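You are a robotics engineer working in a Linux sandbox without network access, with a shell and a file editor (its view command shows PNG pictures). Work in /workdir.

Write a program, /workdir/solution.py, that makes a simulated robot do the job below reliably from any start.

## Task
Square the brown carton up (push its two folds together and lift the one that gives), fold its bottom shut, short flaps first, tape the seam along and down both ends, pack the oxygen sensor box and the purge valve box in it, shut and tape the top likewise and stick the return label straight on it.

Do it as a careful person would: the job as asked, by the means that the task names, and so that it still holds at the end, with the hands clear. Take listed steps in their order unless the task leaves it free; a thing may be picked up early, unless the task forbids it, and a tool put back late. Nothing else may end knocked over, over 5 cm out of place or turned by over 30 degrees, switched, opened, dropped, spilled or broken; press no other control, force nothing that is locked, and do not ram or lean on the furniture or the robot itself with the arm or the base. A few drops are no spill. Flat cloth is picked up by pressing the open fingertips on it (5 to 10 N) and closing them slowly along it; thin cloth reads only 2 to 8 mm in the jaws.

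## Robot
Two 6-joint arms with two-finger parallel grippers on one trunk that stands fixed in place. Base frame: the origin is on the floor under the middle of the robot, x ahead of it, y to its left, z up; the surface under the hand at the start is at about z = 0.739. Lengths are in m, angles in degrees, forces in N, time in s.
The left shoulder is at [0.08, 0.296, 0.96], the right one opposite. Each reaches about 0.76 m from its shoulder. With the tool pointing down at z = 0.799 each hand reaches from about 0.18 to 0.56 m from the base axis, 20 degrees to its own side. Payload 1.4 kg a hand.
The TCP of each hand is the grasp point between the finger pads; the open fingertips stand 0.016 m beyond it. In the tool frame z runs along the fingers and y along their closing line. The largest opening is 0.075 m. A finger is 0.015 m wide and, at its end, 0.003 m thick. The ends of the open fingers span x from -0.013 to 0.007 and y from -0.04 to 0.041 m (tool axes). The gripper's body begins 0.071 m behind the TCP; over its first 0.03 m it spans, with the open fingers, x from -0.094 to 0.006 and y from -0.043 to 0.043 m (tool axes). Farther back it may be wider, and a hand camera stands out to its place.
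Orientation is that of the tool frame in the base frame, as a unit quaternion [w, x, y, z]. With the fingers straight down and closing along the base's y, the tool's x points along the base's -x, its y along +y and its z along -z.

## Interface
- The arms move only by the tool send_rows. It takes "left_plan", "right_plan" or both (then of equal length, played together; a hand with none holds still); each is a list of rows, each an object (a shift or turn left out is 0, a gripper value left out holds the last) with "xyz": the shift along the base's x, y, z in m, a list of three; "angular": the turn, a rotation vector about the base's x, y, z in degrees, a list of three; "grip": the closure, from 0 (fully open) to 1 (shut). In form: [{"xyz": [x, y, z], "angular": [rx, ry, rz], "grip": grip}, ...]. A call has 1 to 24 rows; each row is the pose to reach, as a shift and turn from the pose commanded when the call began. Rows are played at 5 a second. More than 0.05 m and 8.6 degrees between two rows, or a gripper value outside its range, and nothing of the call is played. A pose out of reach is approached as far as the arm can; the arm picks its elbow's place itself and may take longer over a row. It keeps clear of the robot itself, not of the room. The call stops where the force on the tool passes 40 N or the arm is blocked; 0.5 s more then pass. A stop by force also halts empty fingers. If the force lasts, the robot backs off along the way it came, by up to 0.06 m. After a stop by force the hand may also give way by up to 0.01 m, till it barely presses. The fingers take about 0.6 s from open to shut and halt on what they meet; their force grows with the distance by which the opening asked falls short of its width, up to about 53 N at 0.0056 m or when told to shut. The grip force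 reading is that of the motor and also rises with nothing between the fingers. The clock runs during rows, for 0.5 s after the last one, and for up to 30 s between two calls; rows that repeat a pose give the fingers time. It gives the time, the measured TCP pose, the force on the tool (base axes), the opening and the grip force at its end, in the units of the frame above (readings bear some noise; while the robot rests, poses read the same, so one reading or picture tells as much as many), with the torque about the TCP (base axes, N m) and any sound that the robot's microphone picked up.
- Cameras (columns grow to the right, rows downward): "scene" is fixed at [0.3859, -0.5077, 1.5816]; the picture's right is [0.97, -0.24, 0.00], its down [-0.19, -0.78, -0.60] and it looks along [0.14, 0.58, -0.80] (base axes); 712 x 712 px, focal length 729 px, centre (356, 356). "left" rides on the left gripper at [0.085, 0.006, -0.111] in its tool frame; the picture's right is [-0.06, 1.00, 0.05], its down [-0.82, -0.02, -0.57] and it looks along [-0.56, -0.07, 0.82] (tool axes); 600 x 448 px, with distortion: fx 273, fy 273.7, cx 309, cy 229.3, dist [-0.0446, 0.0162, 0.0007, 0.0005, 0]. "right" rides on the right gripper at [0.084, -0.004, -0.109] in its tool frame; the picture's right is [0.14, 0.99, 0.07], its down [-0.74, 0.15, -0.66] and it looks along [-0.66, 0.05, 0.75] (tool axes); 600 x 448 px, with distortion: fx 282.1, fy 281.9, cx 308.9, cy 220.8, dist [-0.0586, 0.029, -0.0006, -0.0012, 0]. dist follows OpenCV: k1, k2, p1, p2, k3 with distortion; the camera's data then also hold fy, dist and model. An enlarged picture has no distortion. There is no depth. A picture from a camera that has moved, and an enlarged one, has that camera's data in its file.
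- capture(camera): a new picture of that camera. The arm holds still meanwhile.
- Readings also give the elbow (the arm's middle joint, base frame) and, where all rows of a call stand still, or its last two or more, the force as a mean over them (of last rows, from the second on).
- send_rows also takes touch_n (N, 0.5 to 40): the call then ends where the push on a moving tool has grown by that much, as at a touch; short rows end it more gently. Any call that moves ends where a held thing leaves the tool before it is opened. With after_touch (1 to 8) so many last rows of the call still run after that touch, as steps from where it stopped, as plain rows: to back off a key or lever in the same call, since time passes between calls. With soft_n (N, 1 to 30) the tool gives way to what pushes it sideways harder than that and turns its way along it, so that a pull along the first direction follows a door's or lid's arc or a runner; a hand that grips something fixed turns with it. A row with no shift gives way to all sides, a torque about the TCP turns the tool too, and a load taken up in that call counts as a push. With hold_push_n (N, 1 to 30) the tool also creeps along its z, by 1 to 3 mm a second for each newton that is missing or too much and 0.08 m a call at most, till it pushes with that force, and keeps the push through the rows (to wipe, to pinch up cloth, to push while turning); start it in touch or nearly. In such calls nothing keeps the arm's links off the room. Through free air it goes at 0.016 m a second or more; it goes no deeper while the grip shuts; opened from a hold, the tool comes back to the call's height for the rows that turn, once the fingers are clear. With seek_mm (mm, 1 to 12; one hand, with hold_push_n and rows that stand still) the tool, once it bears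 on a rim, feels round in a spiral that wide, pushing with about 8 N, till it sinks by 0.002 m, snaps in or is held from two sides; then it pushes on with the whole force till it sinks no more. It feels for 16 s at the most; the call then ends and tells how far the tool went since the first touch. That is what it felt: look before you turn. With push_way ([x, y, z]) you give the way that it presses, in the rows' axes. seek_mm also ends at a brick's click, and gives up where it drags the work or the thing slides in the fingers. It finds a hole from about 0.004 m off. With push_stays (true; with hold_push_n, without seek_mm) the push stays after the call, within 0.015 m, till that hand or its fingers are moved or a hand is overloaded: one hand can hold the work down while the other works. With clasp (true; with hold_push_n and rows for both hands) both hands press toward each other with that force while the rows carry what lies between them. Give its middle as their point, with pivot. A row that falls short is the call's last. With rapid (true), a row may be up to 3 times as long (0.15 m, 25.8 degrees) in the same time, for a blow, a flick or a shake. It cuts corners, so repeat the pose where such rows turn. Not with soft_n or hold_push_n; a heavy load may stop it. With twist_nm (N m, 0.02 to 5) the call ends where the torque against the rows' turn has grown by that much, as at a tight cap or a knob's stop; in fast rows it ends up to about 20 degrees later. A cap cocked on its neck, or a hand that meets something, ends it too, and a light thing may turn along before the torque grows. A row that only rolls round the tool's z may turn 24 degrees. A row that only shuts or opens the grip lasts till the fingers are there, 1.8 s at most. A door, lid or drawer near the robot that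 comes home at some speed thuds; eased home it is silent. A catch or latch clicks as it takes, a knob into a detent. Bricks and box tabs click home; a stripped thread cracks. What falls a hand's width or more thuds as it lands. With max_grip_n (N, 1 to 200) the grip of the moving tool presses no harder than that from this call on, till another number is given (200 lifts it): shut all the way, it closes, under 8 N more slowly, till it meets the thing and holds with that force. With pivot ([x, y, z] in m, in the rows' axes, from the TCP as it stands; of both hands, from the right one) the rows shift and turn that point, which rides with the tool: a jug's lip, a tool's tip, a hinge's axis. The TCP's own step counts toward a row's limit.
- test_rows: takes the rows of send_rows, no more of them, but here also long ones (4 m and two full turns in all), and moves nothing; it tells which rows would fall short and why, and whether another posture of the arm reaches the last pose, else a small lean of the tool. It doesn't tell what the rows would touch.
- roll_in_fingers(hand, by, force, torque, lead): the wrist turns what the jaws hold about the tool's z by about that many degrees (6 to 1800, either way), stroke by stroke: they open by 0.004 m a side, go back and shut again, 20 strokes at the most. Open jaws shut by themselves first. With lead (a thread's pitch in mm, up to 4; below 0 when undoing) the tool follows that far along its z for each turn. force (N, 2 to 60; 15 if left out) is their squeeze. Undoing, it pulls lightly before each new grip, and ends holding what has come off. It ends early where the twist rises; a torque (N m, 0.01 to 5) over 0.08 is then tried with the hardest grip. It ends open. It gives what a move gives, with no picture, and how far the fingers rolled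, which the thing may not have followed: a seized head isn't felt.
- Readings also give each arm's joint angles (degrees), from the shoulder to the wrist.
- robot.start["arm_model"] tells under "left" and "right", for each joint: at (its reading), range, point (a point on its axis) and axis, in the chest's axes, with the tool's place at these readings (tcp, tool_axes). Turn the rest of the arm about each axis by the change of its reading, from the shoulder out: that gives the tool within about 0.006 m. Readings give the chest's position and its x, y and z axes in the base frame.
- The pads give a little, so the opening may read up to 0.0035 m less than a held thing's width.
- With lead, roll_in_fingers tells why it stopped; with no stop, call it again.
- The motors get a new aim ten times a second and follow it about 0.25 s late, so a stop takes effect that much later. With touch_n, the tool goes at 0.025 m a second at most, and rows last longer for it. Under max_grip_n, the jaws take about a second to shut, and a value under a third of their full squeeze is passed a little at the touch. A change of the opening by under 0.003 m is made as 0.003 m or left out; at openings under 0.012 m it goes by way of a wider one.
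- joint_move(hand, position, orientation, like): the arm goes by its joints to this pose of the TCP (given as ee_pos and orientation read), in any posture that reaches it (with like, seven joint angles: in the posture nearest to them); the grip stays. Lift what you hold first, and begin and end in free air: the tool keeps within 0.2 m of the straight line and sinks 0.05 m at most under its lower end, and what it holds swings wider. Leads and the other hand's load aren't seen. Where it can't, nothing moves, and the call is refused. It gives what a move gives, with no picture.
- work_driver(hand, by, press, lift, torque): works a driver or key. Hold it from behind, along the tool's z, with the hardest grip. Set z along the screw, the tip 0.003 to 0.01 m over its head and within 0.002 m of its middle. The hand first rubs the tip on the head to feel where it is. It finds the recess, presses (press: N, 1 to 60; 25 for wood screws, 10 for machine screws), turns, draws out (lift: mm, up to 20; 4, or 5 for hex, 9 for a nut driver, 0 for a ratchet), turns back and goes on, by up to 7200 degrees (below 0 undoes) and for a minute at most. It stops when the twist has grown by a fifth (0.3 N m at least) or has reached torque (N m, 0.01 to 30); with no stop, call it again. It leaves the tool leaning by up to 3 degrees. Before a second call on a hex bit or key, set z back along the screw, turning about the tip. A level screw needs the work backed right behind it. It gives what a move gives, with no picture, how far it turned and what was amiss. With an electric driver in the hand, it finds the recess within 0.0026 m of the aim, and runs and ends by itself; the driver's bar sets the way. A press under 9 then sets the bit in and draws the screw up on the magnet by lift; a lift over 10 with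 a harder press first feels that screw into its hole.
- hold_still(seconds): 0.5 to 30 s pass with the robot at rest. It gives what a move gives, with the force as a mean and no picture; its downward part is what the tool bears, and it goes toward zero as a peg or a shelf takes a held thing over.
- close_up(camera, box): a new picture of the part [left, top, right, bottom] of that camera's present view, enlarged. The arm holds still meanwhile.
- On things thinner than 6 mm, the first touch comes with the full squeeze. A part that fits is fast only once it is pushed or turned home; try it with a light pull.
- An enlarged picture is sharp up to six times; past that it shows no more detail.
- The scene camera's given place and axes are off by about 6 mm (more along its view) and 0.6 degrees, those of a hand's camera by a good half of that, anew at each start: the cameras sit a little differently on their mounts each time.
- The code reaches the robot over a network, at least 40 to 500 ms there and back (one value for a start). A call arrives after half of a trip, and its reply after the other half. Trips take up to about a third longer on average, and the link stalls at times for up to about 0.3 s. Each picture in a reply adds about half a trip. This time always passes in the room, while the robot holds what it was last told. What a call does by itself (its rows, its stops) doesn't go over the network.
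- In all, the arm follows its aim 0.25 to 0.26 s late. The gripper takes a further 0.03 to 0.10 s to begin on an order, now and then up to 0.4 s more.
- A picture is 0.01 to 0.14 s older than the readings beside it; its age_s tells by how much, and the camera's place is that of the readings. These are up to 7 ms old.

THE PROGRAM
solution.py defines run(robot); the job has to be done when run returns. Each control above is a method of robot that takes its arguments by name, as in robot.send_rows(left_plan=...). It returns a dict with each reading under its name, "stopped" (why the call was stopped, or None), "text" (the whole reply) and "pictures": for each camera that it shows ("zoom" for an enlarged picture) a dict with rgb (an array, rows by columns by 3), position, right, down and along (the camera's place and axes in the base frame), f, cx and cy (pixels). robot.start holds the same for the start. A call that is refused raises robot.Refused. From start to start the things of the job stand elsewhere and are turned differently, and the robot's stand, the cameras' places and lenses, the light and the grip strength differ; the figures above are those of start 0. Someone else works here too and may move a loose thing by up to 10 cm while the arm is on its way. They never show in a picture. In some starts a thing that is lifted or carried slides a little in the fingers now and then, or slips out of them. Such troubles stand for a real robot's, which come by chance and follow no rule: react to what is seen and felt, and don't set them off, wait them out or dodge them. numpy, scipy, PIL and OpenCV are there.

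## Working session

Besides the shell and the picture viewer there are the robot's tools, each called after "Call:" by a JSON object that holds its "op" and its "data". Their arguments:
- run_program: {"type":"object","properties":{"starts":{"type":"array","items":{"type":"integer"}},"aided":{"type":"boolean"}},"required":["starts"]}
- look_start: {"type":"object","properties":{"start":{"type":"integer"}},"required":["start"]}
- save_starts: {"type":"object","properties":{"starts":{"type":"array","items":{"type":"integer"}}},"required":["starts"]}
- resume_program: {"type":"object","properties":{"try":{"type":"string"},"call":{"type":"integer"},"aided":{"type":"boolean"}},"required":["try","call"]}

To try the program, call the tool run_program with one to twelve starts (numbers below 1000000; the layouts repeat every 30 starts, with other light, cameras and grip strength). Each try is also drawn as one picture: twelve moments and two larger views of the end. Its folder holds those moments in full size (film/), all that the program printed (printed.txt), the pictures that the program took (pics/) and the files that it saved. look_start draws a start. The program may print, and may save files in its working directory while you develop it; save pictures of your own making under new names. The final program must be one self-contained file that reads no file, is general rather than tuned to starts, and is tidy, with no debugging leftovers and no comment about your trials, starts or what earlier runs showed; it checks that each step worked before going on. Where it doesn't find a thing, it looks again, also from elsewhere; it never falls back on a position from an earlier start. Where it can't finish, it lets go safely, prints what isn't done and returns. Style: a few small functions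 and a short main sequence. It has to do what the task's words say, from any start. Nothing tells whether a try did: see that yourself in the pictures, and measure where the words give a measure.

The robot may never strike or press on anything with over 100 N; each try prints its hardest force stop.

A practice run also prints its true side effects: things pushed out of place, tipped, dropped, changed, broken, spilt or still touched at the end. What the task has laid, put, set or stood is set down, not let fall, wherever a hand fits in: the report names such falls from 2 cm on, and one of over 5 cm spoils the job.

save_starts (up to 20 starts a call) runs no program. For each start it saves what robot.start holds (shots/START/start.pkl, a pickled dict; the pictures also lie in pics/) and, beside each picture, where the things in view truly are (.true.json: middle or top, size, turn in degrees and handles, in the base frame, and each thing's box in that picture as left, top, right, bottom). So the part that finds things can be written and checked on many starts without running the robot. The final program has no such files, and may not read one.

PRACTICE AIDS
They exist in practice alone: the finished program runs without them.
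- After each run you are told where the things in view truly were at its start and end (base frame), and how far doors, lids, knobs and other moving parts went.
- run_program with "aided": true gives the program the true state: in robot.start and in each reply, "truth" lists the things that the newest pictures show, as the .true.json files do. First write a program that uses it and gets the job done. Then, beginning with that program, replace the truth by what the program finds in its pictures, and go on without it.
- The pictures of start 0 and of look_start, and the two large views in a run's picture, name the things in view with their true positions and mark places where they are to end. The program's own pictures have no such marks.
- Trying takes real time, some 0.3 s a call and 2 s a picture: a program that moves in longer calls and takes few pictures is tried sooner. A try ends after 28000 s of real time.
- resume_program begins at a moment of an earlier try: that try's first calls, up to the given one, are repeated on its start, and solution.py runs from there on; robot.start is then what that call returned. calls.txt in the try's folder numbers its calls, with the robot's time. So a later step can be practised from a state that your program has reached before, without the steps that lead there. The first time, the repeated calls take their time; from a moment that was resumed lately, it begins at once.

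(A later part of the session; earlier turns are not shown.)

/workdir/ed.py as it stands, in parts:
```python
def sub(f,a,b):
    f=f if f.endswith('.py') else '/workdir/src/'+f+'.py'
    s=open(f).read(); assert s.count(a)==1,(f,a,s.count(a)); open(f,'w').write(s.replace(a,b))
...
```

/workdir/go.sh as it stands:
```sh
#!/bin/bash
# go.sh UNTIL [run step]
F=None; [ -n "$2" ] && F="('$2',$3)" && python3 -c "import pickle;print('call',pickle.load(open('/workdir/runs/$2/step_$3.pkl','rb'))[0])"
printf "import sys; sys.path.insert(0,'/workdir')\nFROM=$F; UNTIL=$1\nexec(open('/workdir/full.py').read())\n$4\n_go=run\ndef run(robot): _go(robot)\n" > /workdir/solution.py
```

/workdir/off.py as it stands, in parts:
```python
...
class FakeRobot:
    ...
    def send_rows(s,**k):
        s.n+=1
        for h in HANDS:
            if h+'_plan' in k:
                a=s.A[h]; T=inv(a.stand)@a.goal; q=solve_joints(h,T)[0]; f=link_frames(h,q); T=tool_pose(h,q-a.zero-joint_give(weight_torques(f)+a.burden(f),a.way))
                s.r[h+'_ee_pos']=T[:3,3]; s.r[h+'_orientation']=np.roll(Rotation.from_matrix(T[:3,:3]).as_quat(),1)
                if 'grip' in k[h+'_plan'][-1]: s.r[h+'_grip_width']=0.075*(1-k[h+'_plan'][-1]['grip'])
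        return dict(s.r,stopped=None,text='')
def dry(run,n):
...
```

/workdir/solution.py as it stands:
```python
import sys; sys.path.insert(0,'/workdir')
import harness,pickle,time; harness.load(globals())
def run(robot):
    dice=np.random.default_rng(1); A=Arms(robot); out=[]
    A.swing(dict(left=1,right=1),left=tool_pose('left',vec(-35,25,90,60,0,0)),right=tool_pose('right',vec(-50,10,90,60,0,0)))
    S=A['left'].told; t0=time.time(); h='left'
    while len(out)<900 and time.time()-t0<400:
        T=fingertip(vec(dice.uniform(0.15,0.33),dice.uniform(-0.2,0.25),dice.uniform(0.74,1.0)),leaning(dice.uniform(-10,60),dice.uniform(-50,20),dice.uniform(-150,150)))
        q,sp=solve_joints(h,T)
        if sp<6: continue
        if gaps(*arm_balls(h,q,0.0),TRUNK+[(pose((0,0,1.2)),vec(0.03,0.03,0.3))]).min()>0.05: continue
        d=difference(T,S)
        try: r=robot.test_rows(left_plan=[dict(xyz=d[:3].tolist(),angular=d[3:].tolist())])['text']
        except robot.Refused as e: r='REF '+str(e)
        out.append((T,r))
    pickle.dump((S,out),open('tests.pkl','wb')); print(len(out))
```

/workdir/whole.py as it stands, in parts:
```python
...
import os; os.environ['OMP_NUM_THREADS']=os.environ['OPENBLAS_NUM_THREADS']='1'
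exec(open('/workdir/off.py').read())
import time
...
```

```bash
cd /workdir && cat src/j_tape.py src/k_pack.py src/l_label.py src/m_main.py
```

```text
# -------------------------------------------------------------------- taping

ROLLER, ROLLER_RADIUS = vec(0.1425, -0.051, 0), 0.012
GUN_BALLS = np.array([(0.04 + 0.026 * cosd(a), 0.009 + 0.026 * sind(a), 0, 0.032) for a in range(0, 360, 60)]
                     + [(x, -0.0175, 0, 0.02) for x in (-0.135, -0.1, -0.065)]
                     + [(0.105, -0.03, 0, 0.028), (0.1425, -0.051, 0.014, 0.013), (0.1425, -0.051, -0.014, 0.013)])


def gun_grasp(camera_way):
    """The hand's pose on the gun's handle, with its camera toward the roller (1) or away from it (-1)."""
    return fingertip(vec(-0.04 + 0.008 * camera_way, -0.0175, -0.016), aim(vec(0.35 - 0.25 * camera_way, 0, -1), camera_way * X))


def gun_risk(bench, frame, camera_way):
    blocks, T = bench.blocks(without=["gun"]), frame @ gun_grasp(camera_way)
    return sum(risk("right", shifted(T, up * Z), blocks, None, 0.05) for up in (0, 0.07))


def take_gun(bench, camera_way):
    grasp = bench.reach_for("gun", "right", lambda: gun_grasp(camera_way()), 0.07, 0.2)
    bench.homes.setdefault("gun", bench.things["gun"][0])
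    bench.take("gun", "right", grasp, 0.022, 200)
    bench.arms["right"].carry(4.4, apply(inv(grasp), 0.02 * X), apply(inv(grasp), ROLLER),
                              np.c_[apply(inv(grasp), GUN_BALLS[:, :3]), GUN_BALLS[:, 3]])
    bench.arms.move(0.1, right=shifted(bench.arms["right"].goal, 0.04 * Z))
    return grasp


def put_gun(bench, place):
    T = place @ bench.loads["right"][1]
    bench.go("right", shifted(T, 0.04 * Z))
    bench.arms.move(0.06, right=T)
    bench.release("right", place, 0.052)
    bench.arms.move(right=shifted(T, 0.07 * Z))


def move_gun(bench, place):
    take_gun(bench, lambda: min((-1, 1), key=lambda way: gun_risk(bench, np.array([bench.things["gun"][0], place]), way).sum()))
    put_gun(bench, place)


def park_gun(bench):
    """Sees to it that the gun lies out of the carton's way, and so that the hand can take it for taping."""
    frame = bench.things["gun"][0]
    if gun_risk(bench, frame, 1) + crowding(bench, "gun", frame, 0.02) > 0.7:
        move_gun(bench, free_place(bench, "gun", 0.035, (0.25, -0.78, 0), (0.55, -0.42, 100),
                                   lambda T: gun_risk(bench, T, 1) + gun_risk(bench, T, -1)))


def return_gun(bench):
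    if not close_to(bench.things["gun"][0], bench.homes["gun"], 0.015, 8):
        move_gun(bench, bench.homes["gun"])
    bench.find("gun", "right", [])
    if not close_to(bench.things["gun"][0], bench.homes["gun"], 0.025, 12):
        raise Failed("the tape gun is not back in its place")


def hold_beside_seam(bench, strokes):
    """Presses the carton down with the left hand, out of the way of the right one at these poses."""
    arms, face = bench.arms, bench.carton.face()
    blocks, passing = bench.blocks(), bench.balls("right", *strokes)

    def hold(x):
        return fingertip(apply(face, vec(x[..., 0], x[..., 1], 0.002)), leaning(*x[..., 2:].T))

    x = search(lambda x: risk("left", hold(x), blocks, passing) + 0.3 * hold(x)[:, 2, 2],
                     (-0.085, 0.05, -40, -70, -120), (0, 0.065, 50, 0, 60))
    arms.move(left=arms["left"].goal)
    arms.move(grips=dict(left=1), left=arms["left"].goal @ pose(-0.03 * Z))
    bench.go("left", shifted(hold(x), 0.02 * Z))
    arms.move(0.05, left=hold(x))
    arms.press(left=-22 * Z)


def tape_seam(bench, grasp):
    arms, face, end = bench.arms, bench.carton.face(), LONG / 2 + BOARD + ROLLER_RADIUS

    def gun(along, up, raised):
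        return face @ pose((along, 0, up), rot(X, 90) @ rot(Z, -raised)) @ pose(-ROLLER) @ grasp

    def roll(push_along, push_up, *places):
        arms.move(0.05, push=dict(right=face[:3, :3] @ (push_along, 0, push_up)),
                  right=[gun(*place) for place in places] or [arms["right"].goal] * 2)

    bench.go("right", gun(end + 0.02, -0.05, 100))
    roll(0, 0, (end, -0.05, 100))
    roll(-6.5, 0)
    roll(-6.5, 0.6, (end, -0.008, 100))
    roll(-1, 0.3)
    roll(-0.3, 0, (end - 0.002, 0.004, 95), (end - 0.012, 0.014, 90), (end - 0.024, 0.014, 85))
    roll(0, -7)
    roll(-0.5, -7, (0.06, ROLLER_RADIUS, 80))
    rest = ((0, ROLLER_RADIUS, 80), (0.024 - end, ROLLER_RADIUS, 75), (-end, -0.012, 35), (-end, -0.048, 35), (-end, -0.048, 58))
    hold_beside_seam(bench, [gun(*place) for place in rest])
    roll(-0.5, -7, *rest[:2])
    roll(0, -0.5)
    roll(0, 0, (0.01 - end, ROLLER_RADIUS, 55), (-0.002 - end, 0.002, 40), rest[2])
    roll(6.5, 0)
    roll(6.5, -0.5, rest[3])
    roll(3.5, 0, rest[4])
    roll(0, 0, (-end - 0.025, -0.048, 50))
    bench.withdraw("left")
    roll(0, 0, (-end - 0.03, 0.04, 50))


def shut_and_tape(bench):
    park_gun(bench)
    fold_long_flaps(bench)
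    tape_seam(bench, take_gun(bench, lambda: 1))
    put_gun(bench, bench.things["gun"][0])
    bench.see_carton()
    for hand in HANDS:
        face = bench.carton.face()
        bench.look(hand, apply(face, (-0.12 * SIDE[hand], 0, -0.03)), face[:3, :3] @ (-SIDE[hand], 0, 0.7), 0.25)


# -------------------------------------------------------------------- packing

def box_balls(half, grasp):
    r = half[2] / 2
    middles = [(x, y * (half[1] - r), z * r) for x in np.linspace(r - half[0], half[0] - r, 5) for y in (-1, 1) for z in (-1, 1)]
    return np.c_[apply(inv(grasp), middles), np.full(len(middles), r)]


def plan_box_grasp(bench, name, place):
    """A grasp of a box that suits both where it is and where it is to go: the hand's poses on it, here and there."""
    frame, half = bench.things[name]
    blocks = bench.blocks(without=[name])

    def poses(x):
        offset, tilt, lean, first, second = x.T
        grasp = fingertip(vec(offset * (half[0] - 0.02), 0, half[2] - 0.022), rot(Y, tilt) @ aim(-Z, X))
        return turned(Z, 180 * (first > 0)) @ turned(X, lean) @ grasp, turned(Z, 180 * (second > 0)) @ grasp

    def cost(x):
        return (x[:, 2] / 12) ** 2 + 0.2 * x[:, 0] ** 2 + sum(
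            risk("left", shifted(T @ grasp, up * Z), blocks, None, 2 * half[1] + spare, (), 0)
            for T, grasp, spare in zip((frame, place), poses(x), (0.02, 0.008)) for up in (0, 0.03))

    x = search(cost, (-1, -35, -18, -1, -1), (1, 35, 18, 1, 1), 200)
    return poses(x)


def plan_rise(bench, hand, T, height, width, held=()):
    """Poses that lift the hand out of a narrow place, leaning as the arm's reach asks."""
    blocks, shares = bench.blocks(), np.linspace(0, 1, 7)

    def poses(x):
        return [fingertip(apply(T, FINGER_END) + vec(s * x[..., 0], s * x[..., 1], 0.025 + s * (height - 0.025)),
                          from_turn(s * x[..., 2:]) @ T[:3, :3]) for s in shares]

    def cost(x):
        return sum(risk(hand, stop, blocks, None, width, held, 0) for stop in poses(x)[1:]) + 0.3 * np.sum((x / bound) ** 2, 1)

    bound = vec(0.08, 0.08, 45, 45, 45)
    x = search(cost, -bound, bound, 120, 6)
    return poses(x)


def move_box(bench, name, place, height):
    """Takes a box and sets it down at a place, coming from that height over it."""
    arms, half, plans = bench.arms, bench.things[name][1], []

    def plan():
        plans.append(plan_box_grasp(bench, name, place))
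        return plans[-1][0]

    bench.take(name, "left", bench.reach_for(name, "left", plan, 0.05, 0), 2 * half[1], 14)
    grasp, width = plans[-1][1], 2 * half[1] + 0.008
    arms["left"].carry(1.2, inv(grasp)[:3, 3], balls=box_balls(half, grasp))
    arms.move(0.08, left=shifted(arms["left"].goal, 0.04 * Z))
    rise = plan_rise(bench, "left", place @ grasp, height, width, arms["left"].held)
    bench.go("left", rise[-1])
    arms.move(0.09, 25, left=rise[-2::-1])
    arms.move(0.04, left=place @ grasp)
    bench.release("left", place, width)
    arms.move(0.12, left=rise)


def clear_boxes(bench):
    """Sets boxes aside that lie where the carton needs room."""
    for name in sorted(BOXES, key=lambda name: -bench.things[name][0][1, 3]):
        def awkward(T):
            return ((length(T[..., :2, 3] - arm_foot("left")[:2]) - 0.38) / 0.12) ** 4

        if crowding(bench, name, bench.things[name][0], 0.04, False) > 0.7:
            move_box(bench, name, free_place(bench, name, 0.065, (0.25, 0.05, -90), (0.56, 0.5, 90), awkward), 0.05)


def pack(bench, name):
    """Stacks the boxes crosswise in the middle, where the short flaps can swing past them."""
    height = bench.things[name][1][2] + 2 * bench.things["green"][1][2] * (name == "blue")
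    place = bench.carton.face() @ pose((BOARD - DEEP + height) * Z, rot(Z, 90 * (name == "blue")))
    for slack in (0.004, 0.006, 0.012) if name == "green" else (0.015, 0.02):
        move_box(bench, name, place, bench.level + DEEP + FLAP + 0.025 + bench.things[name][1][2] - place[2, 3])
        bench.find(name, "left", [bench.look("left", place[:3, 3], Z, 0.33)])
        if close_to(bench.things[name][0], place, slack, 12):
            return
    raise Failed(f"the {NAMES[name]} does not lie right in the carton")


# ----------------------------------------------------------------- labelling

PINCH = vec(-0.043, 0, 0)


def laying_down(place):
    """The label's frames on its way onto a place: its far end, which droops, comes down first."""
    stops = ((-0.04, 0.09, 8), (-0.016, 0.075, 8), (-0.016, 0.066, 8), (-0.034, 0.04, 5), (-0.042, 0.008, 3))
    return [place @ pose((along, 0, height), rot(Y, slope)) @ pose(-PINCH) for along, height, slope in stops]


def plan_label_grasp(bench, place):
    """A pinch of the label's free end that suits both the feeder and the place."""
    label, blocks = bench.things["label"][0], bench.blocks(without=["label"])
    frames = [label, label @ pose(-0.04 * X), label @ pose((-0.03, 0, 0.1))] + laying_down(place)[::2]

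    def grasp(x):
        return fingertip(PINCH, rot(Z, x[..., 0]) @ rot(Y, x[..., 1]) @ aim(X, np.sign(x[..., 2:]) * Y))

    def cost(x):
        return sum(risk("left", frame @ grasp(x), blocks, None, 0.01, (), 12) for frame in frames) \
            + (x[:, 0] / 70) ** 2 + ((x[:, 1] - 22) / 35) ** 2

    x = search(cost, (-70, 15, -1), (70, 50, 1), 60, 5)
    return grasp(x)


def dab(bench, points):
    """Presses the right fingertip on points of the carton, one after the other, and stays on the last."""
    arms, scene = bench.arms, (bench.blocks(), bench.balls("left"))
    for T in plan_stroke("right", points, [scene] * len(points), lambda T, k: 1 + T[:, 2, 2]):
        if arms["right"].push.any():
            arms.move(right=shifted(arms["right"].goal, 0.02 * Z))
        bench.go("right", shifted(T, 0.02 * Z), 1)
        arms.move(0.05, right=T)
        arms.press(right=-8 * Z)


def stick_label(bench):
    arms, place = bench.arms, bench.carton.face() @ pose(0.043 * Y)
    bench.things["label"] = bench.things["feeder"][0] @ pose((-0.026, 0, FEEDER[2])), LABEL
    bench.find("label", "left", [])
    grasp = plan_label_grasp(bench, place)
    bench.go("left", bench.things["label"][0] @ pose(-0.04 * X) @ grasp, 0.65)
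    label = bench.things.pop("label")[0]
    arms.move(0.05, left=label @ grasp)
    arms.grip("left", 1)
    drooping = apply(inv(grasp) @ pose(PINCH, rot(Y, 15)), vec((0.03, 0.06, 0.085), 0, 0))
    arms["left"].carry(balls=np.c_[drooping, np.full(3, 0.035)])
    arms.move(0.05, left=[label @ pose(shift) @ grasp for shift in ((-0.01, 0, 0.02), (-0.03, 0, 0.1))])
    way = [frame @ grasp for frame in laying_down(place)]
    bench.go("left", way[0])
    arms.move(0.05, left=way[1:])
    arms["left"].carry()
    dab(bench, [apply(place, (0.03, 0, 0.002))])
    arms.grip("left", 0.85)
    arms.move(0.04, left=shifted(way[-1], place[:3, :3] @ (-0.048, 0, 0.004)))
    bench.withdraw("left")
    dab(bench, apply(place, [(along, across, 0.002) for along in (0.045, 0, -0.045) for across in (-0.024, 0.024)]))
    bench.withdraw("right")
    bench.things["label"] = place, LABEL
    bench.find("label", "left", [], 0.08)
    if not close_to(bench.things["label"][0], place, 0.03, 8):
        raise Failed("the label is not straight on the carton")


# ------------------------------------------------------------------- the job

STEPS = (("setting the boxes aside", clear_boxes),
         ("laying the tape gun ready", park_gun),
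         ("squaring the carton up", square_up),
         ("standing it on its end", stand_on_end),
         ("folding the bottom's short flaps", fold_short_flaps),
         ("shutting and taping the bottom", shut_and_tape),
         ("turning the carton over", turn_over),
         ("packing the purge valve box", lambda bench: pack(bench, "green")),
         ("packing the oxygen sensor box", lambda bench: pack(bench, "blue")),
         ("folding the top's short flaps", fold_short_flaps),
         ("shutting and taping the top", shut_and_tape),
         ("sticking the label on", stick_label),
         ("putting the tape gun back", return_gun))


def let_go(bench):
    """Frees both hands: what they still hold goes back to where it was, and what they have lost is looked for."""
    arms, lost = bench.arms, {}
    for hand, arm in arms.items():
        with suppress(Stopped):
            arms.move(**{hand: arm.at()})
        if hand in bench.loads and arms.grip(hand, 1) < 0.01:
            name, grasp = lost[hand] = bench.loads[hand]
            under = (arm.goal @ inv(grasp) - bench.things[name][0])[:3, 3] * (1, 1, 0)
            bench.release(hand, shifted(bench.things[name][0], under), 0.03)
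        elif hand not in bench.loads:
            arm.carry()
            arms.grip(hand, 0.6)
        with suppress(Stopped):
            arms.move(**{hand: shifted(arm.goal @ pose(-0.04 * Z), 0.02 * Z)})
    for hand, (name, grasp) in list(bench.loads.items()):
        place, half = bench.things[name]
        bench.go(hand, shifted(place @ grasp, 0.05 * Z))
        arms.move(0.06, **{hand: place @ grasp})
        bench.release(hand, place, 0.07)
        arms.move(**{hand: shifted(place @ grasp, 0.07 * Z)})
    bench.withdraw(*HANDS)
    for hand, (name, _) in lost.items():
        bench.find(name, hand, [], 0.35)


def attempt(bench, step):
    """Does a step; where that goes wrong, frees the hands, looks at the carton and begins it again."""
    for tries_left in (3, 2, 1, 0):
        try:
            return step(bench)
        except Failed as trouble:
            print("Trouble:", trouble)
            let_go(bench)
            if not tries_left:
                raise
            bench.see_carton(*bench.carton.tumbled())


def run(robot):
    steps = list(STEPS)
    try:
        bench = survey(Arms(robot))
        while steps:
            attempt(bench, steps[0][1])
            print("Done:", steps.pop(0)[0])
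        bench.withdraw(*HANDS)
    except (Failed, robot.Refused) as trouble:
        print(f"Stopped: {trouble}. Not done:", ", ".join(name for name, _ in steps))
```

```bash
cd /workdir && cat full.py harness.py tr.sh ed.py costs.py
```

```text
# development wrapper for whole runs; exec'd by solution.py after FROM, UNTIL are set
import harness,dev,time,pickle,traceback,builtins,glob,shutil
harness.load(globals()); _NAMES=NAMES; exec(open('/workdir/exp.py').read()); TRUE=NAMES; NAMES=_NAMES
TRACE=open('trace.txt','a'); DEV['step']=0
def tr(*a): builtins.print(f"{DEV['step']}[{harness.LOG[0].n}]",*a,file=TRACE,flush=True)
def print(*a):
    tr('!',*a)
    if str(a[0]).startswith(('Trouble','Stopped')): builtins.print(f"{DEV['step']}[{harness.LOG[0].n}]",' '.join(map(str,a))[:70])
harness.print=lambda *a:tr('!',*a)
exec(open('/workdir/costs.py').read())
def ints(a): return ' '.join('%d'%x for x in np.round(a))
def carton_state(guess=False):
    R=DEV['R']
    try:
        e=DEV['B'].carton; t=canon(Carton(*harness.true_carton(R,globals(),None)),e); d=difference(t.frame,e.frame)
        return f"off {ints(d[:3]*1000)}, {ints(d[3:])} op {t.opening:.0f} fl {ints(t.flaps[:4])}"+(f" / {e.opening:.0f} fl {ints(e.flaps[:4])}" if guess else '')
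    except Exception as x: return f"at {ints(1000*e.frame[:3,3])} {heading(e.frame[:3,0]):.0f} op {e.opening:.0f} fl {ints(e.flaps)}" if guess else ''
def thing_off(k,frame):
    R=DEV['R']; t=R.truth and R.fresh.get(TRUE[k])
    if not t: return ''
    d=inv(frame)@R.mem['W']@pose(t['centre'],rot(Z,t['yaw']+90*(k=='label'))); return f"{k} off {ints(1000*d[:3,3])}, {wrap(heading(d[:3,0]),180):.0f} tilt {t['tilt']}"
def caller():
    f=sys._getframe(); out=[]
    while f:
        n=f.f_code.co_filename
        if '/src/' in n and not n.endswith('b_arm.py') and f.f_code.co_name not in('<lambda>','<listcomp>','attempt','run'): out.append(f'{f.f_code.co_name}:{f.f_lineno}')
        f=f.f_back
    return '<'.join(out[:2])
def each_call(name,r):
    if 'B' not in DEV or name=='capture': return
    B=DEV['B']; A=B.arms
    tr('.',caller(),carton_state(),'|',' ; '.join(ints(1000*(a.tip()-apply(a.goal,a.end)))+' F '+ints(a.force) for h in HANDS for a in [noted(A[h],r)]),
       *[thing_off(k,noted(A[h],r).at()@inv(g)) for h,(k,g) in B.loads.items()],r.get('heard',''))
def noted(a,r): b=Arm.__new__(Arm); b.__dict__.update(a.__dict__); b.note(r); return b
def after(cls,name,then):
    f=getattr(cls,name)
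    def g(*a,**k): r=f(*a,**k); then(r,*a); return r
    setattr(cls,name,g)
def begun(r,B,*a):
    R=DEV['R']; DEV['B']=B; dev.saveviews(sys._getframe(2).f_locals['views'],R.truth)
    if R.truth:
        c=R.truth['brown carton']; R.mem['C']=C=B.carton.front(); R.mem['W']=C@inv(pose([*c['centre'][:2],c['foot_top_z'][0]],rot(Z,harness.true_yaw(R))))
        tr('calibrated',(1000*(C[:3,3]-[*c['centre'][:2],c['foot_top_z'][0]])).round(),turn_of(R.mem['W'][:3,:3]).round(1))
after(Bench,'__init__',begun)
after(Bench,'find',lambda r,B,k,*a:tr('found',k,'%.2f'%DEV['share'],thing_off(k,B.things[k][0])))
after(Bench,'see_carton',lambda r,B,*a:tr('seen %.2f'%DEV['share'],carton_state(True)))
after(View,'__init__',lambda r,s,*a:'B' in DEV and pickle.dump(({k:x for k,x in s.__dict__.items() if k not in('tones','maps')},plain(DEV['B']),DEV['R'].truth and DEV['R'].fresh),open(f"view_{DEV['R'].n}.pkl",'wb')))
def shares(f):
    def g(*a,**k):
        r=f(*a,**k); n=DEV['R'].n,f,isinstance(a[1],str) and a[1]; DEV['share']=max(r[0],DEV['share']) if DEV.get('at')==n else r[0]; DEV['at']=n; return r
    return g
match_thing,match_carton=shares(match_thing),shares(match_carton)
def plain(B): return {k:(v.__dict__ if k in('carton','spots') else v) for k,v in B.__dict__.items() if k!='arms'}
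def revive(d,A):
    B=Bench.__new__(Bench); B.__dict__.update(d); B.arms=A; B.carton=Carton(**d['carton']); B.spots=Spots.__new__(Spots); B.spots.__dict__.update(d.get('spots',{})); return B
_run,_attempt=run,attempt
def attempt(B,step):
    k=DEV['step']=[s for _,s in ALL].index(step)
    pickle.dump((DEV['R'].n,plain(B),{h:a.__dict__ for h,a in B.arms.items()}),open(f'step_{k}.pkl','wb')); tr('STEP',ALL[k][0])
    _attempt(B,step)
    pickle.dump((DEV['R'].n,plain(B),{h:a.__dict__ for h,a in B.arms.items()}),open(f'step_{k+1}.pkl','wb'))
ALL=STEPS; STEPS=ALL[FROM[1] if FROM else 0:UNTIL]
def run(robot):
    global survey,Arms
    t0=time.time(); shutil.copytree('/workdir/src','src',dirs_exist_ok=True)
    if FROM:
        n,d,arms=pickle.load(open(f'/workdir/runs/{FROM[0]}/step_{FROM[1]}.pkl','rb')); R,A=harness.begin(robot,globals(),FROM[0],n)
        for h in A: A[h].__dict__.update(arms[h]); A[h].note(R.start)
        B=DEV['B']=revive(d,A); survey=lambda arms:B
    else: R,A=harness.begin(robot,globals())
    DEV['R']=R; Arms=lambda robot:A; R.hook=each_call
    try:
        if FROM and 'prepare' in globals(): prepare(B)
        _run(R)
    except Exception: tr('!',traceback.format_exc()); builtins.print(traceback.format_exc()[-300:])
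    builtins.print('calls',R.n,'%.0f s real'%(time.time()-t0))
"""development harness: logs calls, lets experiments resume."""
import os,sys,glob,pickle,time,json,numpy as np
np.set_printoptions(precision=3,suppress=True,linewidth=160)
def load(g):
    for f in sorted(glob.glob('/workdir/src/*.py')): exec(compile(open(f).read(),f,'exec'),g)
    wr=g['within_reach']
    def within_reach(hand,T):
        U=wr(hand,T)
        if U is not T:
            d=np.linalg.norm(U[:3,3]-T[:3,3]); a=np.linalg.norm(g['turn_of'](U[:3,:3]@T[:3,:3].T))
            if (d>0.003 or a>8) and g.get('_last')!=(hand,LOG[0].n): g['_last']=(hand,LOG[0].n); (g['OUT'].append if 'OUT' in g else print)(f'clamp {hand[0]} {d*1000:.0f}mm {a:.0f}deg')
        return U
    g['within_reach']=within_reach
LOG=[None]
class Log:
    def __init__(s,robot,n0=0):
        s.r=robot; s.start=robot.start; s.Refused=robot.Refused; s.n=n0; s.f=open('log.pkl','ab'); s.truth={}; s.t0=time.time()
        s.note(robot.start); s.hook=None; s.mem={}; s.A=None; LOG[0]=s
    def note(s,r):
        t=r.get('truth') if isinstance(r,dict) else None
        if t:
            s.fresh={x['name']:x for x in (t['things'] if isinstance(t,dict) else t)}
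            s.truth.update(s.fresh)
    def __getattr__(s,name):
        fn=getattr(s.r,name)
        def call(**k):
            t=time.time(); r=fn(**k); s.n+=1; s.note(r)
            pickle.dump(dict(n=s.n,arms={h:dict(a.__dict__) for h,a in s.A.items()} if s.A else None,mem=s.mem,name=name,args=k,dt=time.time()-t,reply={a:b for a,b in r.items() if a!='pictures'},pics=list(r.get('pictures',{}))),s.f); s.f.flush()
            if r.get('stopped'): print(f'[{s.n}] STOPPED',r['stopped'][:150])
            for key in r:
                if 'reach' in key or 'clear' in key: print(f'[{s.n}]',key,r[key])
            if s.hook: s.hook(name,r)
            return r
        return call
def readlog(run):
    d=run if str(run).startswith('/') else '/workdir/runs/'+run if isinstance(run,str) else glob.glob(f'/workdir/runs/{int(run):03d}_*')[0]
    out=[]
    with open(d+'/log.pkl','rb') as f:
        while True:
            try: out.append(pickle.load(f))
            except EOFError: return out
def state(R,tag='',cam='scene'):
    if cam: R.capture(camera=cam)
    T=R.fresh; c=T.get('brown carton',{})
    w=[(180-T['brown carton back wall']['now']) if 'back' in n else T[n]['now'] for n in T if n.endswith('wall')]
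    f=lambda e:' '.join(f"{n[0].upper()}{T['brown carton %s %s flap'%(n,e)]['now']:.0f}" if 'brown carton %s %s flap'%(n,e) in T else n[0]+'?' for n in ('left','right','front','back'))
    print(f'[{R.n}] {tag}: c',c.get('centre'),'yaw',c.get('yaw'),'tilt',c.get('tilt'),'wall',w[:1],'bot',f('bottom'),'top',f('top'))
def save(R,**k): pickle.dump(k,open(f'state_{R.n}.pkl','wb'))
def restore(run,n):
    return pickle.load(open(glob.glob(f'/workdir/runs/{int(run):03d}_*')[0]+f'/state_{n}.pkl','rb'))

def begin(robot,g,run=None,n=0):
    R=Log(robot,n)
    if run:
        L=[l for l in readlog(run) if l['n']<=n]
        assert L[-1]['n']==n
        for l in L: R.note(l['reply']); pickle.dump(l,R.f)
        R.note(robot.start)
        if 'left_ee_pos' not in R.start: R.start=[l['reply'] for l in L if 'left_ee_pos' in l['reply']][-1]
    A=g['Arms'](R); R.A=A
    if run:
        for h in A:
            A[h].__dict__.update(L[-1]['arms'][h]); A[h].note(R.start)
        R.mem=L[-1]['mem']
    return R,A
def mark(R,tag):
    R.hold_still(seconds=0.5); print('MARK',tag,R.n)
def calibrated(R,A,g):
    import dev
    views=g['look_around'](A); cal=g['Calibration'](A,views); c=R.truth['brown carton']
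    C=cal.level_on(g['pose']([*c['centre'][:2],c['foot_top_z'][0]],g['rot']([0,0,1],c['yaw'])))
    R.mem['C']=C; R.mem['W']=C@g['inv'](g['pose']([*c['centre'][:2],c['foot_top_z'][0]],g['rot']([0,0,1],true_yaw(R))))
    dev.saveviews(views,R.truth); mark(R,'calibrated'); return C
def true_yaw(R):
    T=R.truth; d=np.subtract(T['brown carton back wall']['pivot'],T['brown carton']['centre']); return np.degrees(np.arctan2(d[1],d[0]))
SIDES=('front','right','back','left')
def true_carton(R,g,cam='scene'):
    """pose (in the program's frame), opening and flaps from the truth"""
    if cam: R.capture(camera=cam)
    T=R.truth; F=R.fresh
    w=[(180-F[n]['now']) if 'back' in n else F[n]['now'] for n in F if n.endswith('wall')]; th=w[0] if w else T['brown carton right wall']['now']
    fl=np.array([T.get(f'brown carton {s} {e} flap',{}).get('now',0) for e in ('bottom','top') for s in SIDES])
    B=g['carton_blocks'](np.eye(4),th,fl); a=[];b=[]
    for k,s in enumerate(SIDES):
        for j,n in enumerate((f'brown carton {s} wall' if k else 'brown carton',f'brown carton {s} bottom flap',f'brown carton {s} top flap')):
            if n in F: a.append(B[3*k+j][0][:3,3]); b.append(F[n]['centre'])
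    a,b=np.array(a),np.array(b); Rm=g['Rotation'].align_vectors(b-b.mean(0),a-a.mean(0))[0].as_matrix()
    return R.mem['W']@g['pose'](b.mean(0)-Rm@a.mean(0),Rm),th,fl
def true_blocks(R,g,skip=()):
    W=R.mem['W']; z=R.mem['C'][2,3]; pose,rot,vec=g['pose'],g['rot'],g['vec']
    B=[(pose((0.75,-0.2,z-0.05)),vec(0.5,1,0.05))]
    for n in ('oxygen sensor box','purge valve box','label feeder','return label','red tape gun'):
        if n in R.truth and n not in skip: t=R.truth[n]; B.append((W@pose(t['centre'],rot([0,0,1],t['yaw'])),np.array(t['size'])/2))
    return B
#!/bin/bash
# tr.sh run [from to]: events of a run, or its calls from..to
f=$(ls -d /workdir/runs/$1*/ | tail -1)trace.txt
if [ -z "$2" ]; then grep -v '\] \. \|Done:' $f | cut -c1-150; else awk -F'[][]' -v a=$2 -v b=$3 '$2>=a && $2<=b' $f | sed -E 's/^[0-9]+\[([0-9]+)\] (\. )?/\1 /; s/<[a-z_]+:/</' | cut -c1-170; fi
def sub(f,a,b):
    f=f if f.endswith('.py') else '/workdir/src/'+f+'.py'
    s=open(f).read(); assert s.count(a)==1,(f,a,s.count(a)); open(f,'w').write(s.replace(a,b))
def put(f,name,new):
    """replaces a top-level function or class, or a method (name with 4 blanks before it)"""
    import re
    f='/workdir/src/'+f+'.py'; s=open(f).read(); ind=name[:len(name)-len(name.lstrip())]
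    m=re.search(r'^%s(def|class) %s\b.*?(?=\n\n+ {0,%d}[^\s]|\Z)'%(ind,name.strip(),len(ind)),s,re.S|re.M); assert m,name
    open(f,'w').write((s[:m.start()]+new.strip('\n')+s[m.end():]).rstrip('\n')+'\n')
# logs the costs of plans through cost_note(where, value)
import sys
def where(k=2):
    f=sys._getframe(k)
    while f.f_code.co_name in('<lambda>','<listcomp>','<dictcomp>'): f=f.f_back
    return f.f_code.co_qualname.split('.')[0 if f.f_code.co_name=='__init__' else -1] if hasattr(f.f_code,'co_qualname') else f.f_code.co_name
def cost_note(what,hand,value):
    if value>0.5: tr('cost',what,hand,'%.2f'%value)
_search,_smoothest,_plan_stroke,_plan_way=search,smoothest,plan_stroke,plan_way
def search(cost,*a):
    x=_search(cost,*a); w=where()
    if w not in('plan_way','look','edge'): cost_note(w,x.round(2),float(cost(x[None])[0]))
    return x
def plan_stroke(hand,points,scenes,wish,*a):
    P=_plan_stroke(hand,points,scenes,wish,*a); cost_note(where(),hand,max(float(risk(hand,T,*s)) for T,s in zip(P,scenes))); return P
def plan_way(hand,start,goal,blocks,balls,width,held=()):
    P=_plan_way(hand,start,goal,blocks,balls,width,held); r=risk(hand,np.array(P[:-1]),blocks,balls,width,held,0)
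    if r.max()>0.8: cost_note('way<'+where(3),hand+' %d/%d '%(r.argmax(),len(r))+why(hand,P[r.argmax()],blocks,balls,width,held,0).split(']')[1],r.max())
    return P
```

```bash
cd /workdir && python3 - <<'E'
from ed import *
sub('/workdir/off.py',"s.r[h+'_grip_width']=0.075*(1-k[h+'_plan'][-1]['grip'])\n        return dict(s.r,stopped=None,text='')","s.r[h+'_grip_width']=max(0.002,0.075*(1-k[h+'_plan'][-1]['grip']))\n        return dict(s.r,stopped=None,text='')\n    def hold_still(s,**k): s.n+=1; return dict(s.r)")
E
time python3 whole.py 13 0 2 5
```

```text
0 #0 #1 #2 #3 #4; Brace 2.1; Fold right 1.2 #5; Brace 1.2 #6 #7 #8 #9; Brace 2.0; Fold right 1.4 #10 #11 #12 17s 416 calls
2 choose_spot 3.9 #0 #1; way<reach_for right 18/19 spare 1 1.4 #2 #3 #4; Brace 2.0; Fold right 1.2 #5; Brace 1.1 #6 #7 #8 #9; Brace 2.0; Fold right 1.4 #10 #11; plan_label_grasp 1.6 #12 17s 421 calls
5 #0 #1 #2 #3 #4; Brace 2.1; Fold right 1.4 #5; Brace 1.1 #6 #7 #8 #9; Brace 2.0; Fold right 1.6 #10 #11 #12 16s 420 calls
real	0m50.662s
user	0m46.282s
sys	0m4.274s
```

```bash
cd /workdir && ./go.sh 13 && cat solution.py
```

```text
import sys; sys.path.insert(0,'/workdir')
FROM=None; UNTIL=13
exec(open('/workdir/full.py').read())

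_go=run
def run(robot): _go(robot)
```

Call:
{"op": "run_program", "data": {"starts": [0,2,4,5], "aided": true}}

```text
start 0: the program ran to its end; ended at 571 s after 242 calls; force stops 0; side effects: none; picture: runs/089_start0/film.png
truly, at the start (base frame, m): brown carton middle [0.465, -0.003, 0.741], turned -92.0 degrees; oxygen sensor box middle [0.473, 0.309, 0.757], turned 55.0 degrees; brown carton inside top [0.42, -0.001, 0.827], turned -92.0 degrees; purge valve box middle [0.351, 0.18, 0.76], turned -25.0 degrees; return label middle [0.58, 0.249, 0.814], turned -88.0 degrees; brown carton front bottom flap middle [0.371, 0.001, 0.741], turned to 0.0 degrees (shut 90.0, open 0.0); brown carton left bottom flap middle [0.376, 0.036, 0.748], turned to 0.0 degrees (shut 90.0, open 0.0); brown carton back bottom flap middle [0.364, -0.168, 0.751], turned to 0.0 degrees (shut 90.0, open 0.0); brown carton right bottom flap middle [0.366, -0.204, 0.744], turned to -0.0 degrees (shut 90.0, open 0.0); brown carton left wall middle [0.466, 0.033, 0.748], turned to 2.0 degrees (shut 90.0, open 0.0); brown carton back wall middle [0.458, -0.172, 0.751], turned to 178.0 degrees (shut 90.0, open 0.0); brown carton right wall middle [0.456, -0.208, 0.744], turned to 2.0 degrees (shut 90.0, open 0.0); brown carton left top flap middle [0.556, 0.029, 0.748], turned to 0.0 degrees (shut 90.0, open 0.0); brown carton front top flap middle [0.558, -0.006, 0.741], turned to 0.0 degrees (shut 90.0, open 0.0); brown carton back top flap middle [0.551, -0.176, 0.751], turned to 0.0 degrees (shut 90.0, open 0.0); label feeder middle [0.606, 0.25, 0.776], turned -88.0 degrees
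truly, at the end (base frame, m): oxygen sensor box middle [0.473, 0.309, 0.757], turned 55.0 degrees; brown carton inside top [0.497, 0.081, 0.827], turned -102.0 degrees; purge valve box middle [0.395, 0.399, 0.76], turned 55.0 degrees; return label middle [0.59, 0.275, 0.814], turned -100.0 degrees; red tape gun middle [0.476, -0.606, 0.768], turned 28.0 degrees; brown carton left bottom flap middle [0.46, 0.125, 0.747], turned to 0.3 degrees (shut 90.0, open 0.0); label feeder middle [0.615, 0.27, 0.776], turned -100.0 degrees; brown carton right bottom flap middle [0.409, -0.11, 0.744], turned to -0.1 degrees (shut 90.0, open 0.0); brown carton front bottom flap middle [0.448, 0.092, 0.741], turned to 0.1 degrees (shut 90.0, open 0.0); brown carton right wall middle [0.496, -0.129, 0.744], turned to 2.0 degrees (shut 90.0, open 0.0); brown carton back bottom flap middle [0.412, -0.074, 0.75], turned to 0.2 degrees (shut 90.0, open 0.0)
truly, parts that move: brown carton front bottom flap turns from 90 (shut) to 0 (open) degrees: 0 at the start, -0.1 to 0.1 on the way, 0.1 at the end; brown carton left bottom flap turns from 90 (shut) to 0 (open) degrees: 0 at the start, -0.4 to 0.4 on the way, 0.3 at the end; brown carton back bottom flap turns from 90 (shut) to 0 (open) degrees: 0 at the start, 0 to 0.5 on the way, 0.2 at the end; brown carton right bottom flap turns from 90 (shut) to 0 (open) degrees: -0 at the start, -0.1 to -0 on the way, -0.1 at the end; brown carton left wall turns from 90 (shut) to 0 (open) degrees: 2 at the start, 2 to 2.1 on the way, 2 at the end; brown carton back wall turns from 90 (shut) to 0 (open) degrees: 178 at the start, 177.9 to 178 on the way, 178 at the end; brown carton right wall turns from 90 (shut) to 0 (open) degrees: 2 at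 the start, 2 to 2.1 on the way, 2 at the end; brown carton left top flap turns from 90 (shut) to 0 (open) degrees: 0 at the start, 0 to 0.4 on the way, 0.3 at the end
2[83] Trouble: the carton did not stay open
2[132] Trouble: the carton did not stay open
2[184] Trouble: the carton did not stay open
2[234] Trouble: the carton did not stay open
2[242] Stopped: the carton did not stay open. Not done: squaring the carton u
calls 242 608 s real

start 2: the program ran to its end; ended at 485 s after 231 calls; force stops 0; side effects: none; picture: runs/089_start2/film.png
truly, at the start (base frame, m): oxygen sensor box middle [0.313, 0.187, 0.749], turned -132.0 degrees; brown carton inside top [0.392, -0.187, 0.819], turned -49.0 degrees; purge valve box middle [0.474, 0.08, 0.752], turned 61.0 degrees; return label middle [0.586, 0.07, 0.806], turned -68.0 degrees; brown carton left bottom flap middle [0.335, -0.19, 0.739], turned to 0.0 degrees (shut 90.0, open 0.0); brown carton front bottom flap middle [0.355, -0.219, 0.732], turned to 0.0 degrees (shut 90.0, open 0.0); brown carton left wall middle [0.403, -0.131, 0.739], turned to 2.0 degrees (shut 90.0, open 0.0); brown carton left top flap middle [0.471, -0.072, 0.739], turned to 0.0 degrees (shut 90.0, open 0.0); brown carton front top flap middle [0.497, -0.096, 0.732], turned to 0.0 degrees (shut 90.0, open 0.0); brown carton back bottom flap middle [0.466, -0.348, 0.742], turned to 0.0 degrees (shut 90.0, open 0.0); brown carton back wall middle [0.537, -0.286, 0.742], turned to 178.0 degrees (shut 90.0, open 0.0); brown carton right bottom flap middle [0.491, -0.372, 0.735], turned to -0.0 degrees (shut 90.0, open 0.0); brown carton back top flap middle [0.608, -0.225, 0.742], turned to 0.0 degrees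 (shut 90.0, open 0.0)
truly, at the end (base frame, m): brown carton middle [0.341, -0.227, 0.867], turned -22.0 degrees; oxygen sensor box middle [0.313, 0.187, 0.749], turned -132.0 degrees; brown carton inside top [0.374, -0.146, 0.911], turned -22.0 degrees; return label middle [0.586, 0.07, 0.806], turned -68.0 degrees; brown carton front bottom flap middle [0.341, -0.227, 0.961], turned to -0.1 degrees (shut 90.0, open 0.0); brown carton right bottom flap middle [0.481, -0.188, 0.951], turned to 31.0 degrees (shut 90.0, open 0.0); brown carton left bottom flap middle [0.275, -0.107, 0.957], turned to 1.2 degrees (shut 90.0, open 0.0); brown carton front top flap middle [0.341, -0.226, 0.773], turned to 0.5 degrees (shut 90.0, open 0.0); brown carton right wall middle [0.5, -0.199, 0.867], turned to 80.1 degrees (shut 90.0, open 0.0); brown carton left wall middle [0.274, -0.106, 0.867], turned to 80.1 degrees (shut 90.0, open 0.0); brown carton back bottom flap middle [0.434, -0.077, 0.961], turned to -3.5 degrees (shut 90.0, open 0.0); brown carton back wall middle [0.433, -0.079, 0.867], turned to 99.9 degrees (shut 90.0, open 0.0); brown carton right top flap middle [0.5, -0.199, 0.777], turned to -0.0 degrees (shut 90.0, open 0.0); brown carton left top flap middle [0.274, -0.106, 0.777], turned to 0.0 degrees (shut 90.0, open 0.0); brown carton back top flap middle [0.433, -0.08, 0.773], turned to 1.2 degrees (shut 90.0, open 0.0); red tape gun middle [0.339, -0.718, 0.759], turned 9.0 degrees
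truly, parts that move: brown carton left bottom flap turns from 90 (shut) to 0 (open) degrees: 0 at the start, 0 to 9 on the way, 1.2 at the end; brown carton front bottom flap turns from 90 (shut) to 0 (open) degrees: 0 at the start, -0.1 to 0.8 on the way, -0.1 at the end; brown carton left wall turns from 90 (shut) to 0 (open) degrees: 2 at the start, 2 to 135 on the way, 80.1 at the end; brown carton left top flap turns from 90 (shut) to 0 (open) degrees: 0 at the start, 0 to 0 on the way, 0 at the end; brown carton front top flap turns from 90 (shut) to 0 (open) degrees: 0 at the start, -0.1 to 3.3 on the way, 0.5 at the end; brown carton back bottom flap turns from 90 (shut) to 0 (open) degrees: 0 at the start, -8.6 to 1 on the way, -3.5 at the end; brown carton back wall turns from 90 (shut) to 0 (open) degrees: 178 at the start, 45 to 178 on the way, 99.9 at the end; brown carton right bottom flap turns from 90 (shut) to 0 (open) degrees: -0 at the start, -0.1 to 59.1 on the way, 31 at the end
4[130] Trouble: a flap did not fold
4[161] Trouble: a flap did not fold
4[192] Trouble: a flap did not fold
4[223] Trouble: a flap did not fold
4[231] Stopped: a flap did not fold. Not done: folding the bottom's short fla
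calls 231 577 s real

start 4: the program ran to its end; ended at 603 s after 264 calls; force stops 0; side effects: none; picture: runs/089_start4/film.png
truly, at the start (base frame, m): brown carton middle [0.398, -0.053, 0.734], turned -48.0 degrees; oxygen sensor box middle [0.331, 0.153, 0.75], turned -99.0 degrees; brown carton inside top [0.364, -0.083, 0.821], turned -48.0 degrees; purge valve box middle [0.447, 0.256, 0.753], turned 146.0 degrees; return label middle [0.569, 0.211, 0.807], turned -92.0 degrees; brown carton left bottom flap middle [0.307, -0.087, 0.741], turned to 0.0 degrees (shut 90.0, open 0.0); brown carton front bottom flap middle [0.327, -0.116, 0.734], turned to 0.0 degrees (shut 90.0, open 0.0); brown carton left wall middle [0.374, -0.027, 0.741], turned to 2.0 degrees (shut 90.0, open 0.0); brown carton left top flap middle [0.442, 0.033, 0.741], turned to 0.0 degrees (shut 90.0, open 0.0); brown carton front top flap middle [0.468, 0.009, 0.734], turned to 0.0 degrees (shut 90.0, open 0.0); brown carton back bottom flap middle [0.44, -0.243, 0.744], turned to 0.0 degrees (shut 90.0, open 0.0); label feeder middle [0.595, 0.21, 0.77], turned -92.0 degrees; brown carton back wall middle [0.51, -0.181, 0.744], turned to 178.0 degrees (shut 90.0, open 0.0); brown carton right bottom flap middle [0.466, -0.267, 0.737], turned to -0.0 degrees (shut 90.0, open 0.0); brown carton right wall middle [0.534, -0.207, 0.737], turned to 2.0 degrees (shut 90.0, open 0.0); brown carton back top flap middle [0.581, -0.118, 0.744], turned to 0.0 degrees (shut 90.0, open 0.0)
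truly, at the end (base frame, m): brown carton middle [0.345, -0.215, 0.869], turned -23.0 degrees; oxygen sensor box middle [0.397, 0.381, 0.75], turned 8.0 degrees; brown carton inside top [0.378, -0.135, 0.913], turned -23.0 degrees; purge valve box middle [0.447, 0.256, 0.753], turned 146.0 degrees; return label middle [0.571, 0.216, 0.807], turned -95.0 degrees; brown carton front bottom flap middle [0.345, -0.215, 0.962], turned to -0.2 degrees (shut 90.0, open 0.0); brown carton right bottom flap middle [0.483, -0.176, 0.953], turned to 30.5 degrees (shut 90.0, open 0.0); brown carton left bottom flap middle [0.277, -0.093, 0.959], turned to 0.6 degrees (shut 90.0, open 0.0); brown carton front top flap middle [0.345, -0.214, 0.775], turned to 0.9 degrees (shut 90.0, open 0.0); brown carton right wall middle [0.502, -0.187, 0.869], turned to 81.4 degrees (shut 90.0, open 0.0); brown carton left wall middle [0.277, -0.093, 0.869], turned to 81.4 degrees (shut 90.0, open 0.0); brown carton back bottom flap middle [0.435, -0.064, 0.962], turned to -2.6 degrees (shut 90.0, open 0.0); brown carton right top flap middle [0.502, -0.187, 0.779], turned to 0.1 degrees (shut 90.0, open 0.0); brown carton back wall middle [0.434, -0.066, 0.869], turned to 98.6 degrees (shut 90.0, open 0.0); brown carton left top flap middle [0.277, -0.093, 0.779], turned to 0.1 degrees (shut 90.0, open 0.0); red tape gun middle [0.445, -0.641, 0.761], turned 23.0 degrees
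truly, parts that move: brown carton left bottom flap turns from 90 (shut) to 0 (open) degrees: 0 at the start, -0.8 to 9.7 on the way, 0.6 at the end; brown carton front bottom flap turns from 90 (shut) to 0 (open) degrees: 0 at the start, -0.2 to 0.5 on the way, -0.2 at the end; brown carton left wall turns from 90 (shut) to 0 (open) degrees: 2 at the start, 2 to 135 on the way, 81.4 at the end; brown carton left top flap turns from 90 (shut) to 0 (open) degrees: 0 at the start, 0 to 0.2 on the way, 0.1 at the end; brown carton front top flap turns from 90 (shut) to 0 (open) degrees: 0 at the start, 0 to 3.5 on the way, 0.9 at the end; brown carton back bottom flap turns from 90 (shut) to 0 (open) degrees: 0 at the start, -9.1 to 0.3 on the way, -2.6 at the end; brown carton back wall turns from 90 (shut) to 0 (open) degrees: 178 at the start, 45 to 178 on the way, 98.6 at the end; brown carton right bottom flap turns from 90 (shut) to 0 (open) degrees: -0 at the start, -0 to 59 on the way, 30.5 at the end
2[83] Trouble: the carton did not stay open
4[166] Trouble: a flap did not fold
4[195] Trouble: a flap did not fold
4[224] Trouble: a flap did not fold
4[256] Trouble: a flap did not fold
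4[264] Stopped: a flap did not fold. Not done: folding the bottom's short fla
calls 264 694 s real

start 5: the program ran to its end; ended at 495 s after 262 calls; force stops 0; side effects: none; picture: runs/089_start5/film.png
truly, at the start (base frame, m): brown carton middle [0.525, -0.103, 0.734], turned -85.0 degrees; oxygen sensor box middle [0.386, 0.105, 0.75], turned 95.0 degrees; brown carton inside top [0.481, -0.106, 0.821], turned -85.0 degrees; purge valve box middle [0.492, 0.252, 0.753], turned 134.0 degrees; return label middle [0.642, 0.203, 0.807], turned -101.0 degrees; brown carton left bottom flap middle [0.433, -0.075, 0.741], turned to 0.0 degrees (shut 90.0, open 0.0); brown carton front bottom flap middle [0.432, -0.111, 0.734], turned to 0.0 degrees (shut 90.0, open 0.0); brown carton back bottom flap middle [0.447, -0.28, 0.744], turned to 0.0 degrees (shut 90.0, open 0.0); brown carton left wall middle [0.522, -0.068, 0.741], turned to 2.0 degrees (shut 90.0, open 0.0); brown carton right bottom flap middle [0.454, -0.315, 0.737], turned to -0.0 degrees (shut 90.0, open 0.0); brown carton back wall middle [0.54, -0.272, 0.744], turned to 178.0 degrees (shut 90.0, open 0.0); brown carton right wall middle [0.543, -0.307, 0.737], turned to 2.0 degrees (shut 90.0, open 0.0); brown carton left top flap middle [0.612, -0.06, 0.741], turned to 0.0 degrees (shut 90.0, open 0.0); brown carton front top flap middle [0.619, -0.094, 0.734], turned to 0.0 degrees (shut 90.0, open 0.0); label feeder middle [0.668, 0.198, 0.77], turned -101.0 degrees; brown carton back top flap middle [0.634, -0.263, 0.744], turned to 0.0 degrees (shut 90.0, open 0.0)
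truly, at the end (base frame, m): brown carton middle [0.483, -0.293, 0.869], turned -11.0 degrees; brown carton inside top [0.499, -0.208, 0.913], turned -11.0 degrees; brown carton front bottom flap middle [0.483, -0.292, 0.963], turned to 1.5 degrees (shut 90.0, open 0.0); brown carton left bottom flap middle [0.387, -0.187, 0.959], turned to 1.3 degrees (shut 90.0, open 0.0); brown carton left wall middle [0.386, -0.187, 0.869], turned to 85.3 degrees (shut 90.0, open 0.0); brown carton front top flap middle [0.483, -0.294, 0.775], turned to -0.6 degrees (shut 90.0, open 0.0); brown carton left top flap middle [0.386, -0.187, 0.779], turned to 0.0 degrees (shut 90.0, open 0.0); brown carton right bottom flap middle [0.607, -0.227, 0.954], turned to 26.7 degrees (shut 90.0, open 0.0); brown carton back bottom flap middle [0.529, -0.125, 0.963], turned to -1.5 degrees (shut 90.0, open 0.0); brown carton back wall middle [0.528, -0.126, 0.869], turned to 94.7 degrees (shut 90.0, open 0.0); brown carton right wall middle [0.626, -0.232, 0.869], turned to 85.3 degrees (shut 90.0, open 0.0); red tape gun middle [0.481, -0.609, 0.761], turned 26.0 degrees; brown carton back top flap middle [0.528, -0.127, 0.775], turned to 1.4 degrees (shut 90.0, open 0.0); brown carton right top flap middle [0.625, -0.232, 0.779], turned to 0.0 degrees (shut 90.0, open 0.0)
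truly, parts that move: brown carton left bottom flap turns from 90 (shut) to 0 (open) degrees: 0 at the start, 0 to 10.3 on the way, 1.3 at the end; brown carton front bottom flap turns from 90 (shut) to 0 (open) degrees: 0 at the start, -0.8 to 2.1 on the way, 1.5 at the end; brown carton back bottom flap turns from 90 (shut) to 0 (open) degrees: 0 at the start, -12.1 to 0.1 on the way, -1.5 at the end; brown carton left wall turns from 90 (shut) to 0 (open) degrees: 2 at the start, 2 to 135 on the way, 85.3 at the end; brown carton right bottom flap turns from 90 (shut) to 0 (open) degrees: -0 at the start, -0 to 58.8 on the way, 26.7 at the end; brown carton back wall turns from 90 (shut) to 0 (open) degrees: 178 at the start, 45 to 178 on the way, 94.7 at the end; brown carton right wall turns from 90 (shut) to 0 (open) degrees: 2 at the start, 2 to 135 on the way, 85.3 at the end; brown carton left top flap turns from 90 (shut) to 0 (open) degrees: 0 at the start, 0 to 0 on the way, 0 at the end
4[112] Trouble: a flap did not fold
4[143] Trouble: a flap did not fold
4[175] Trouble: a flap did not fold
4[253] Trouble: a flap did not fold
4[262] Stopped: a flap did not fold. Not done: folding the bottom's short fla
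calls 262 602 s real
```

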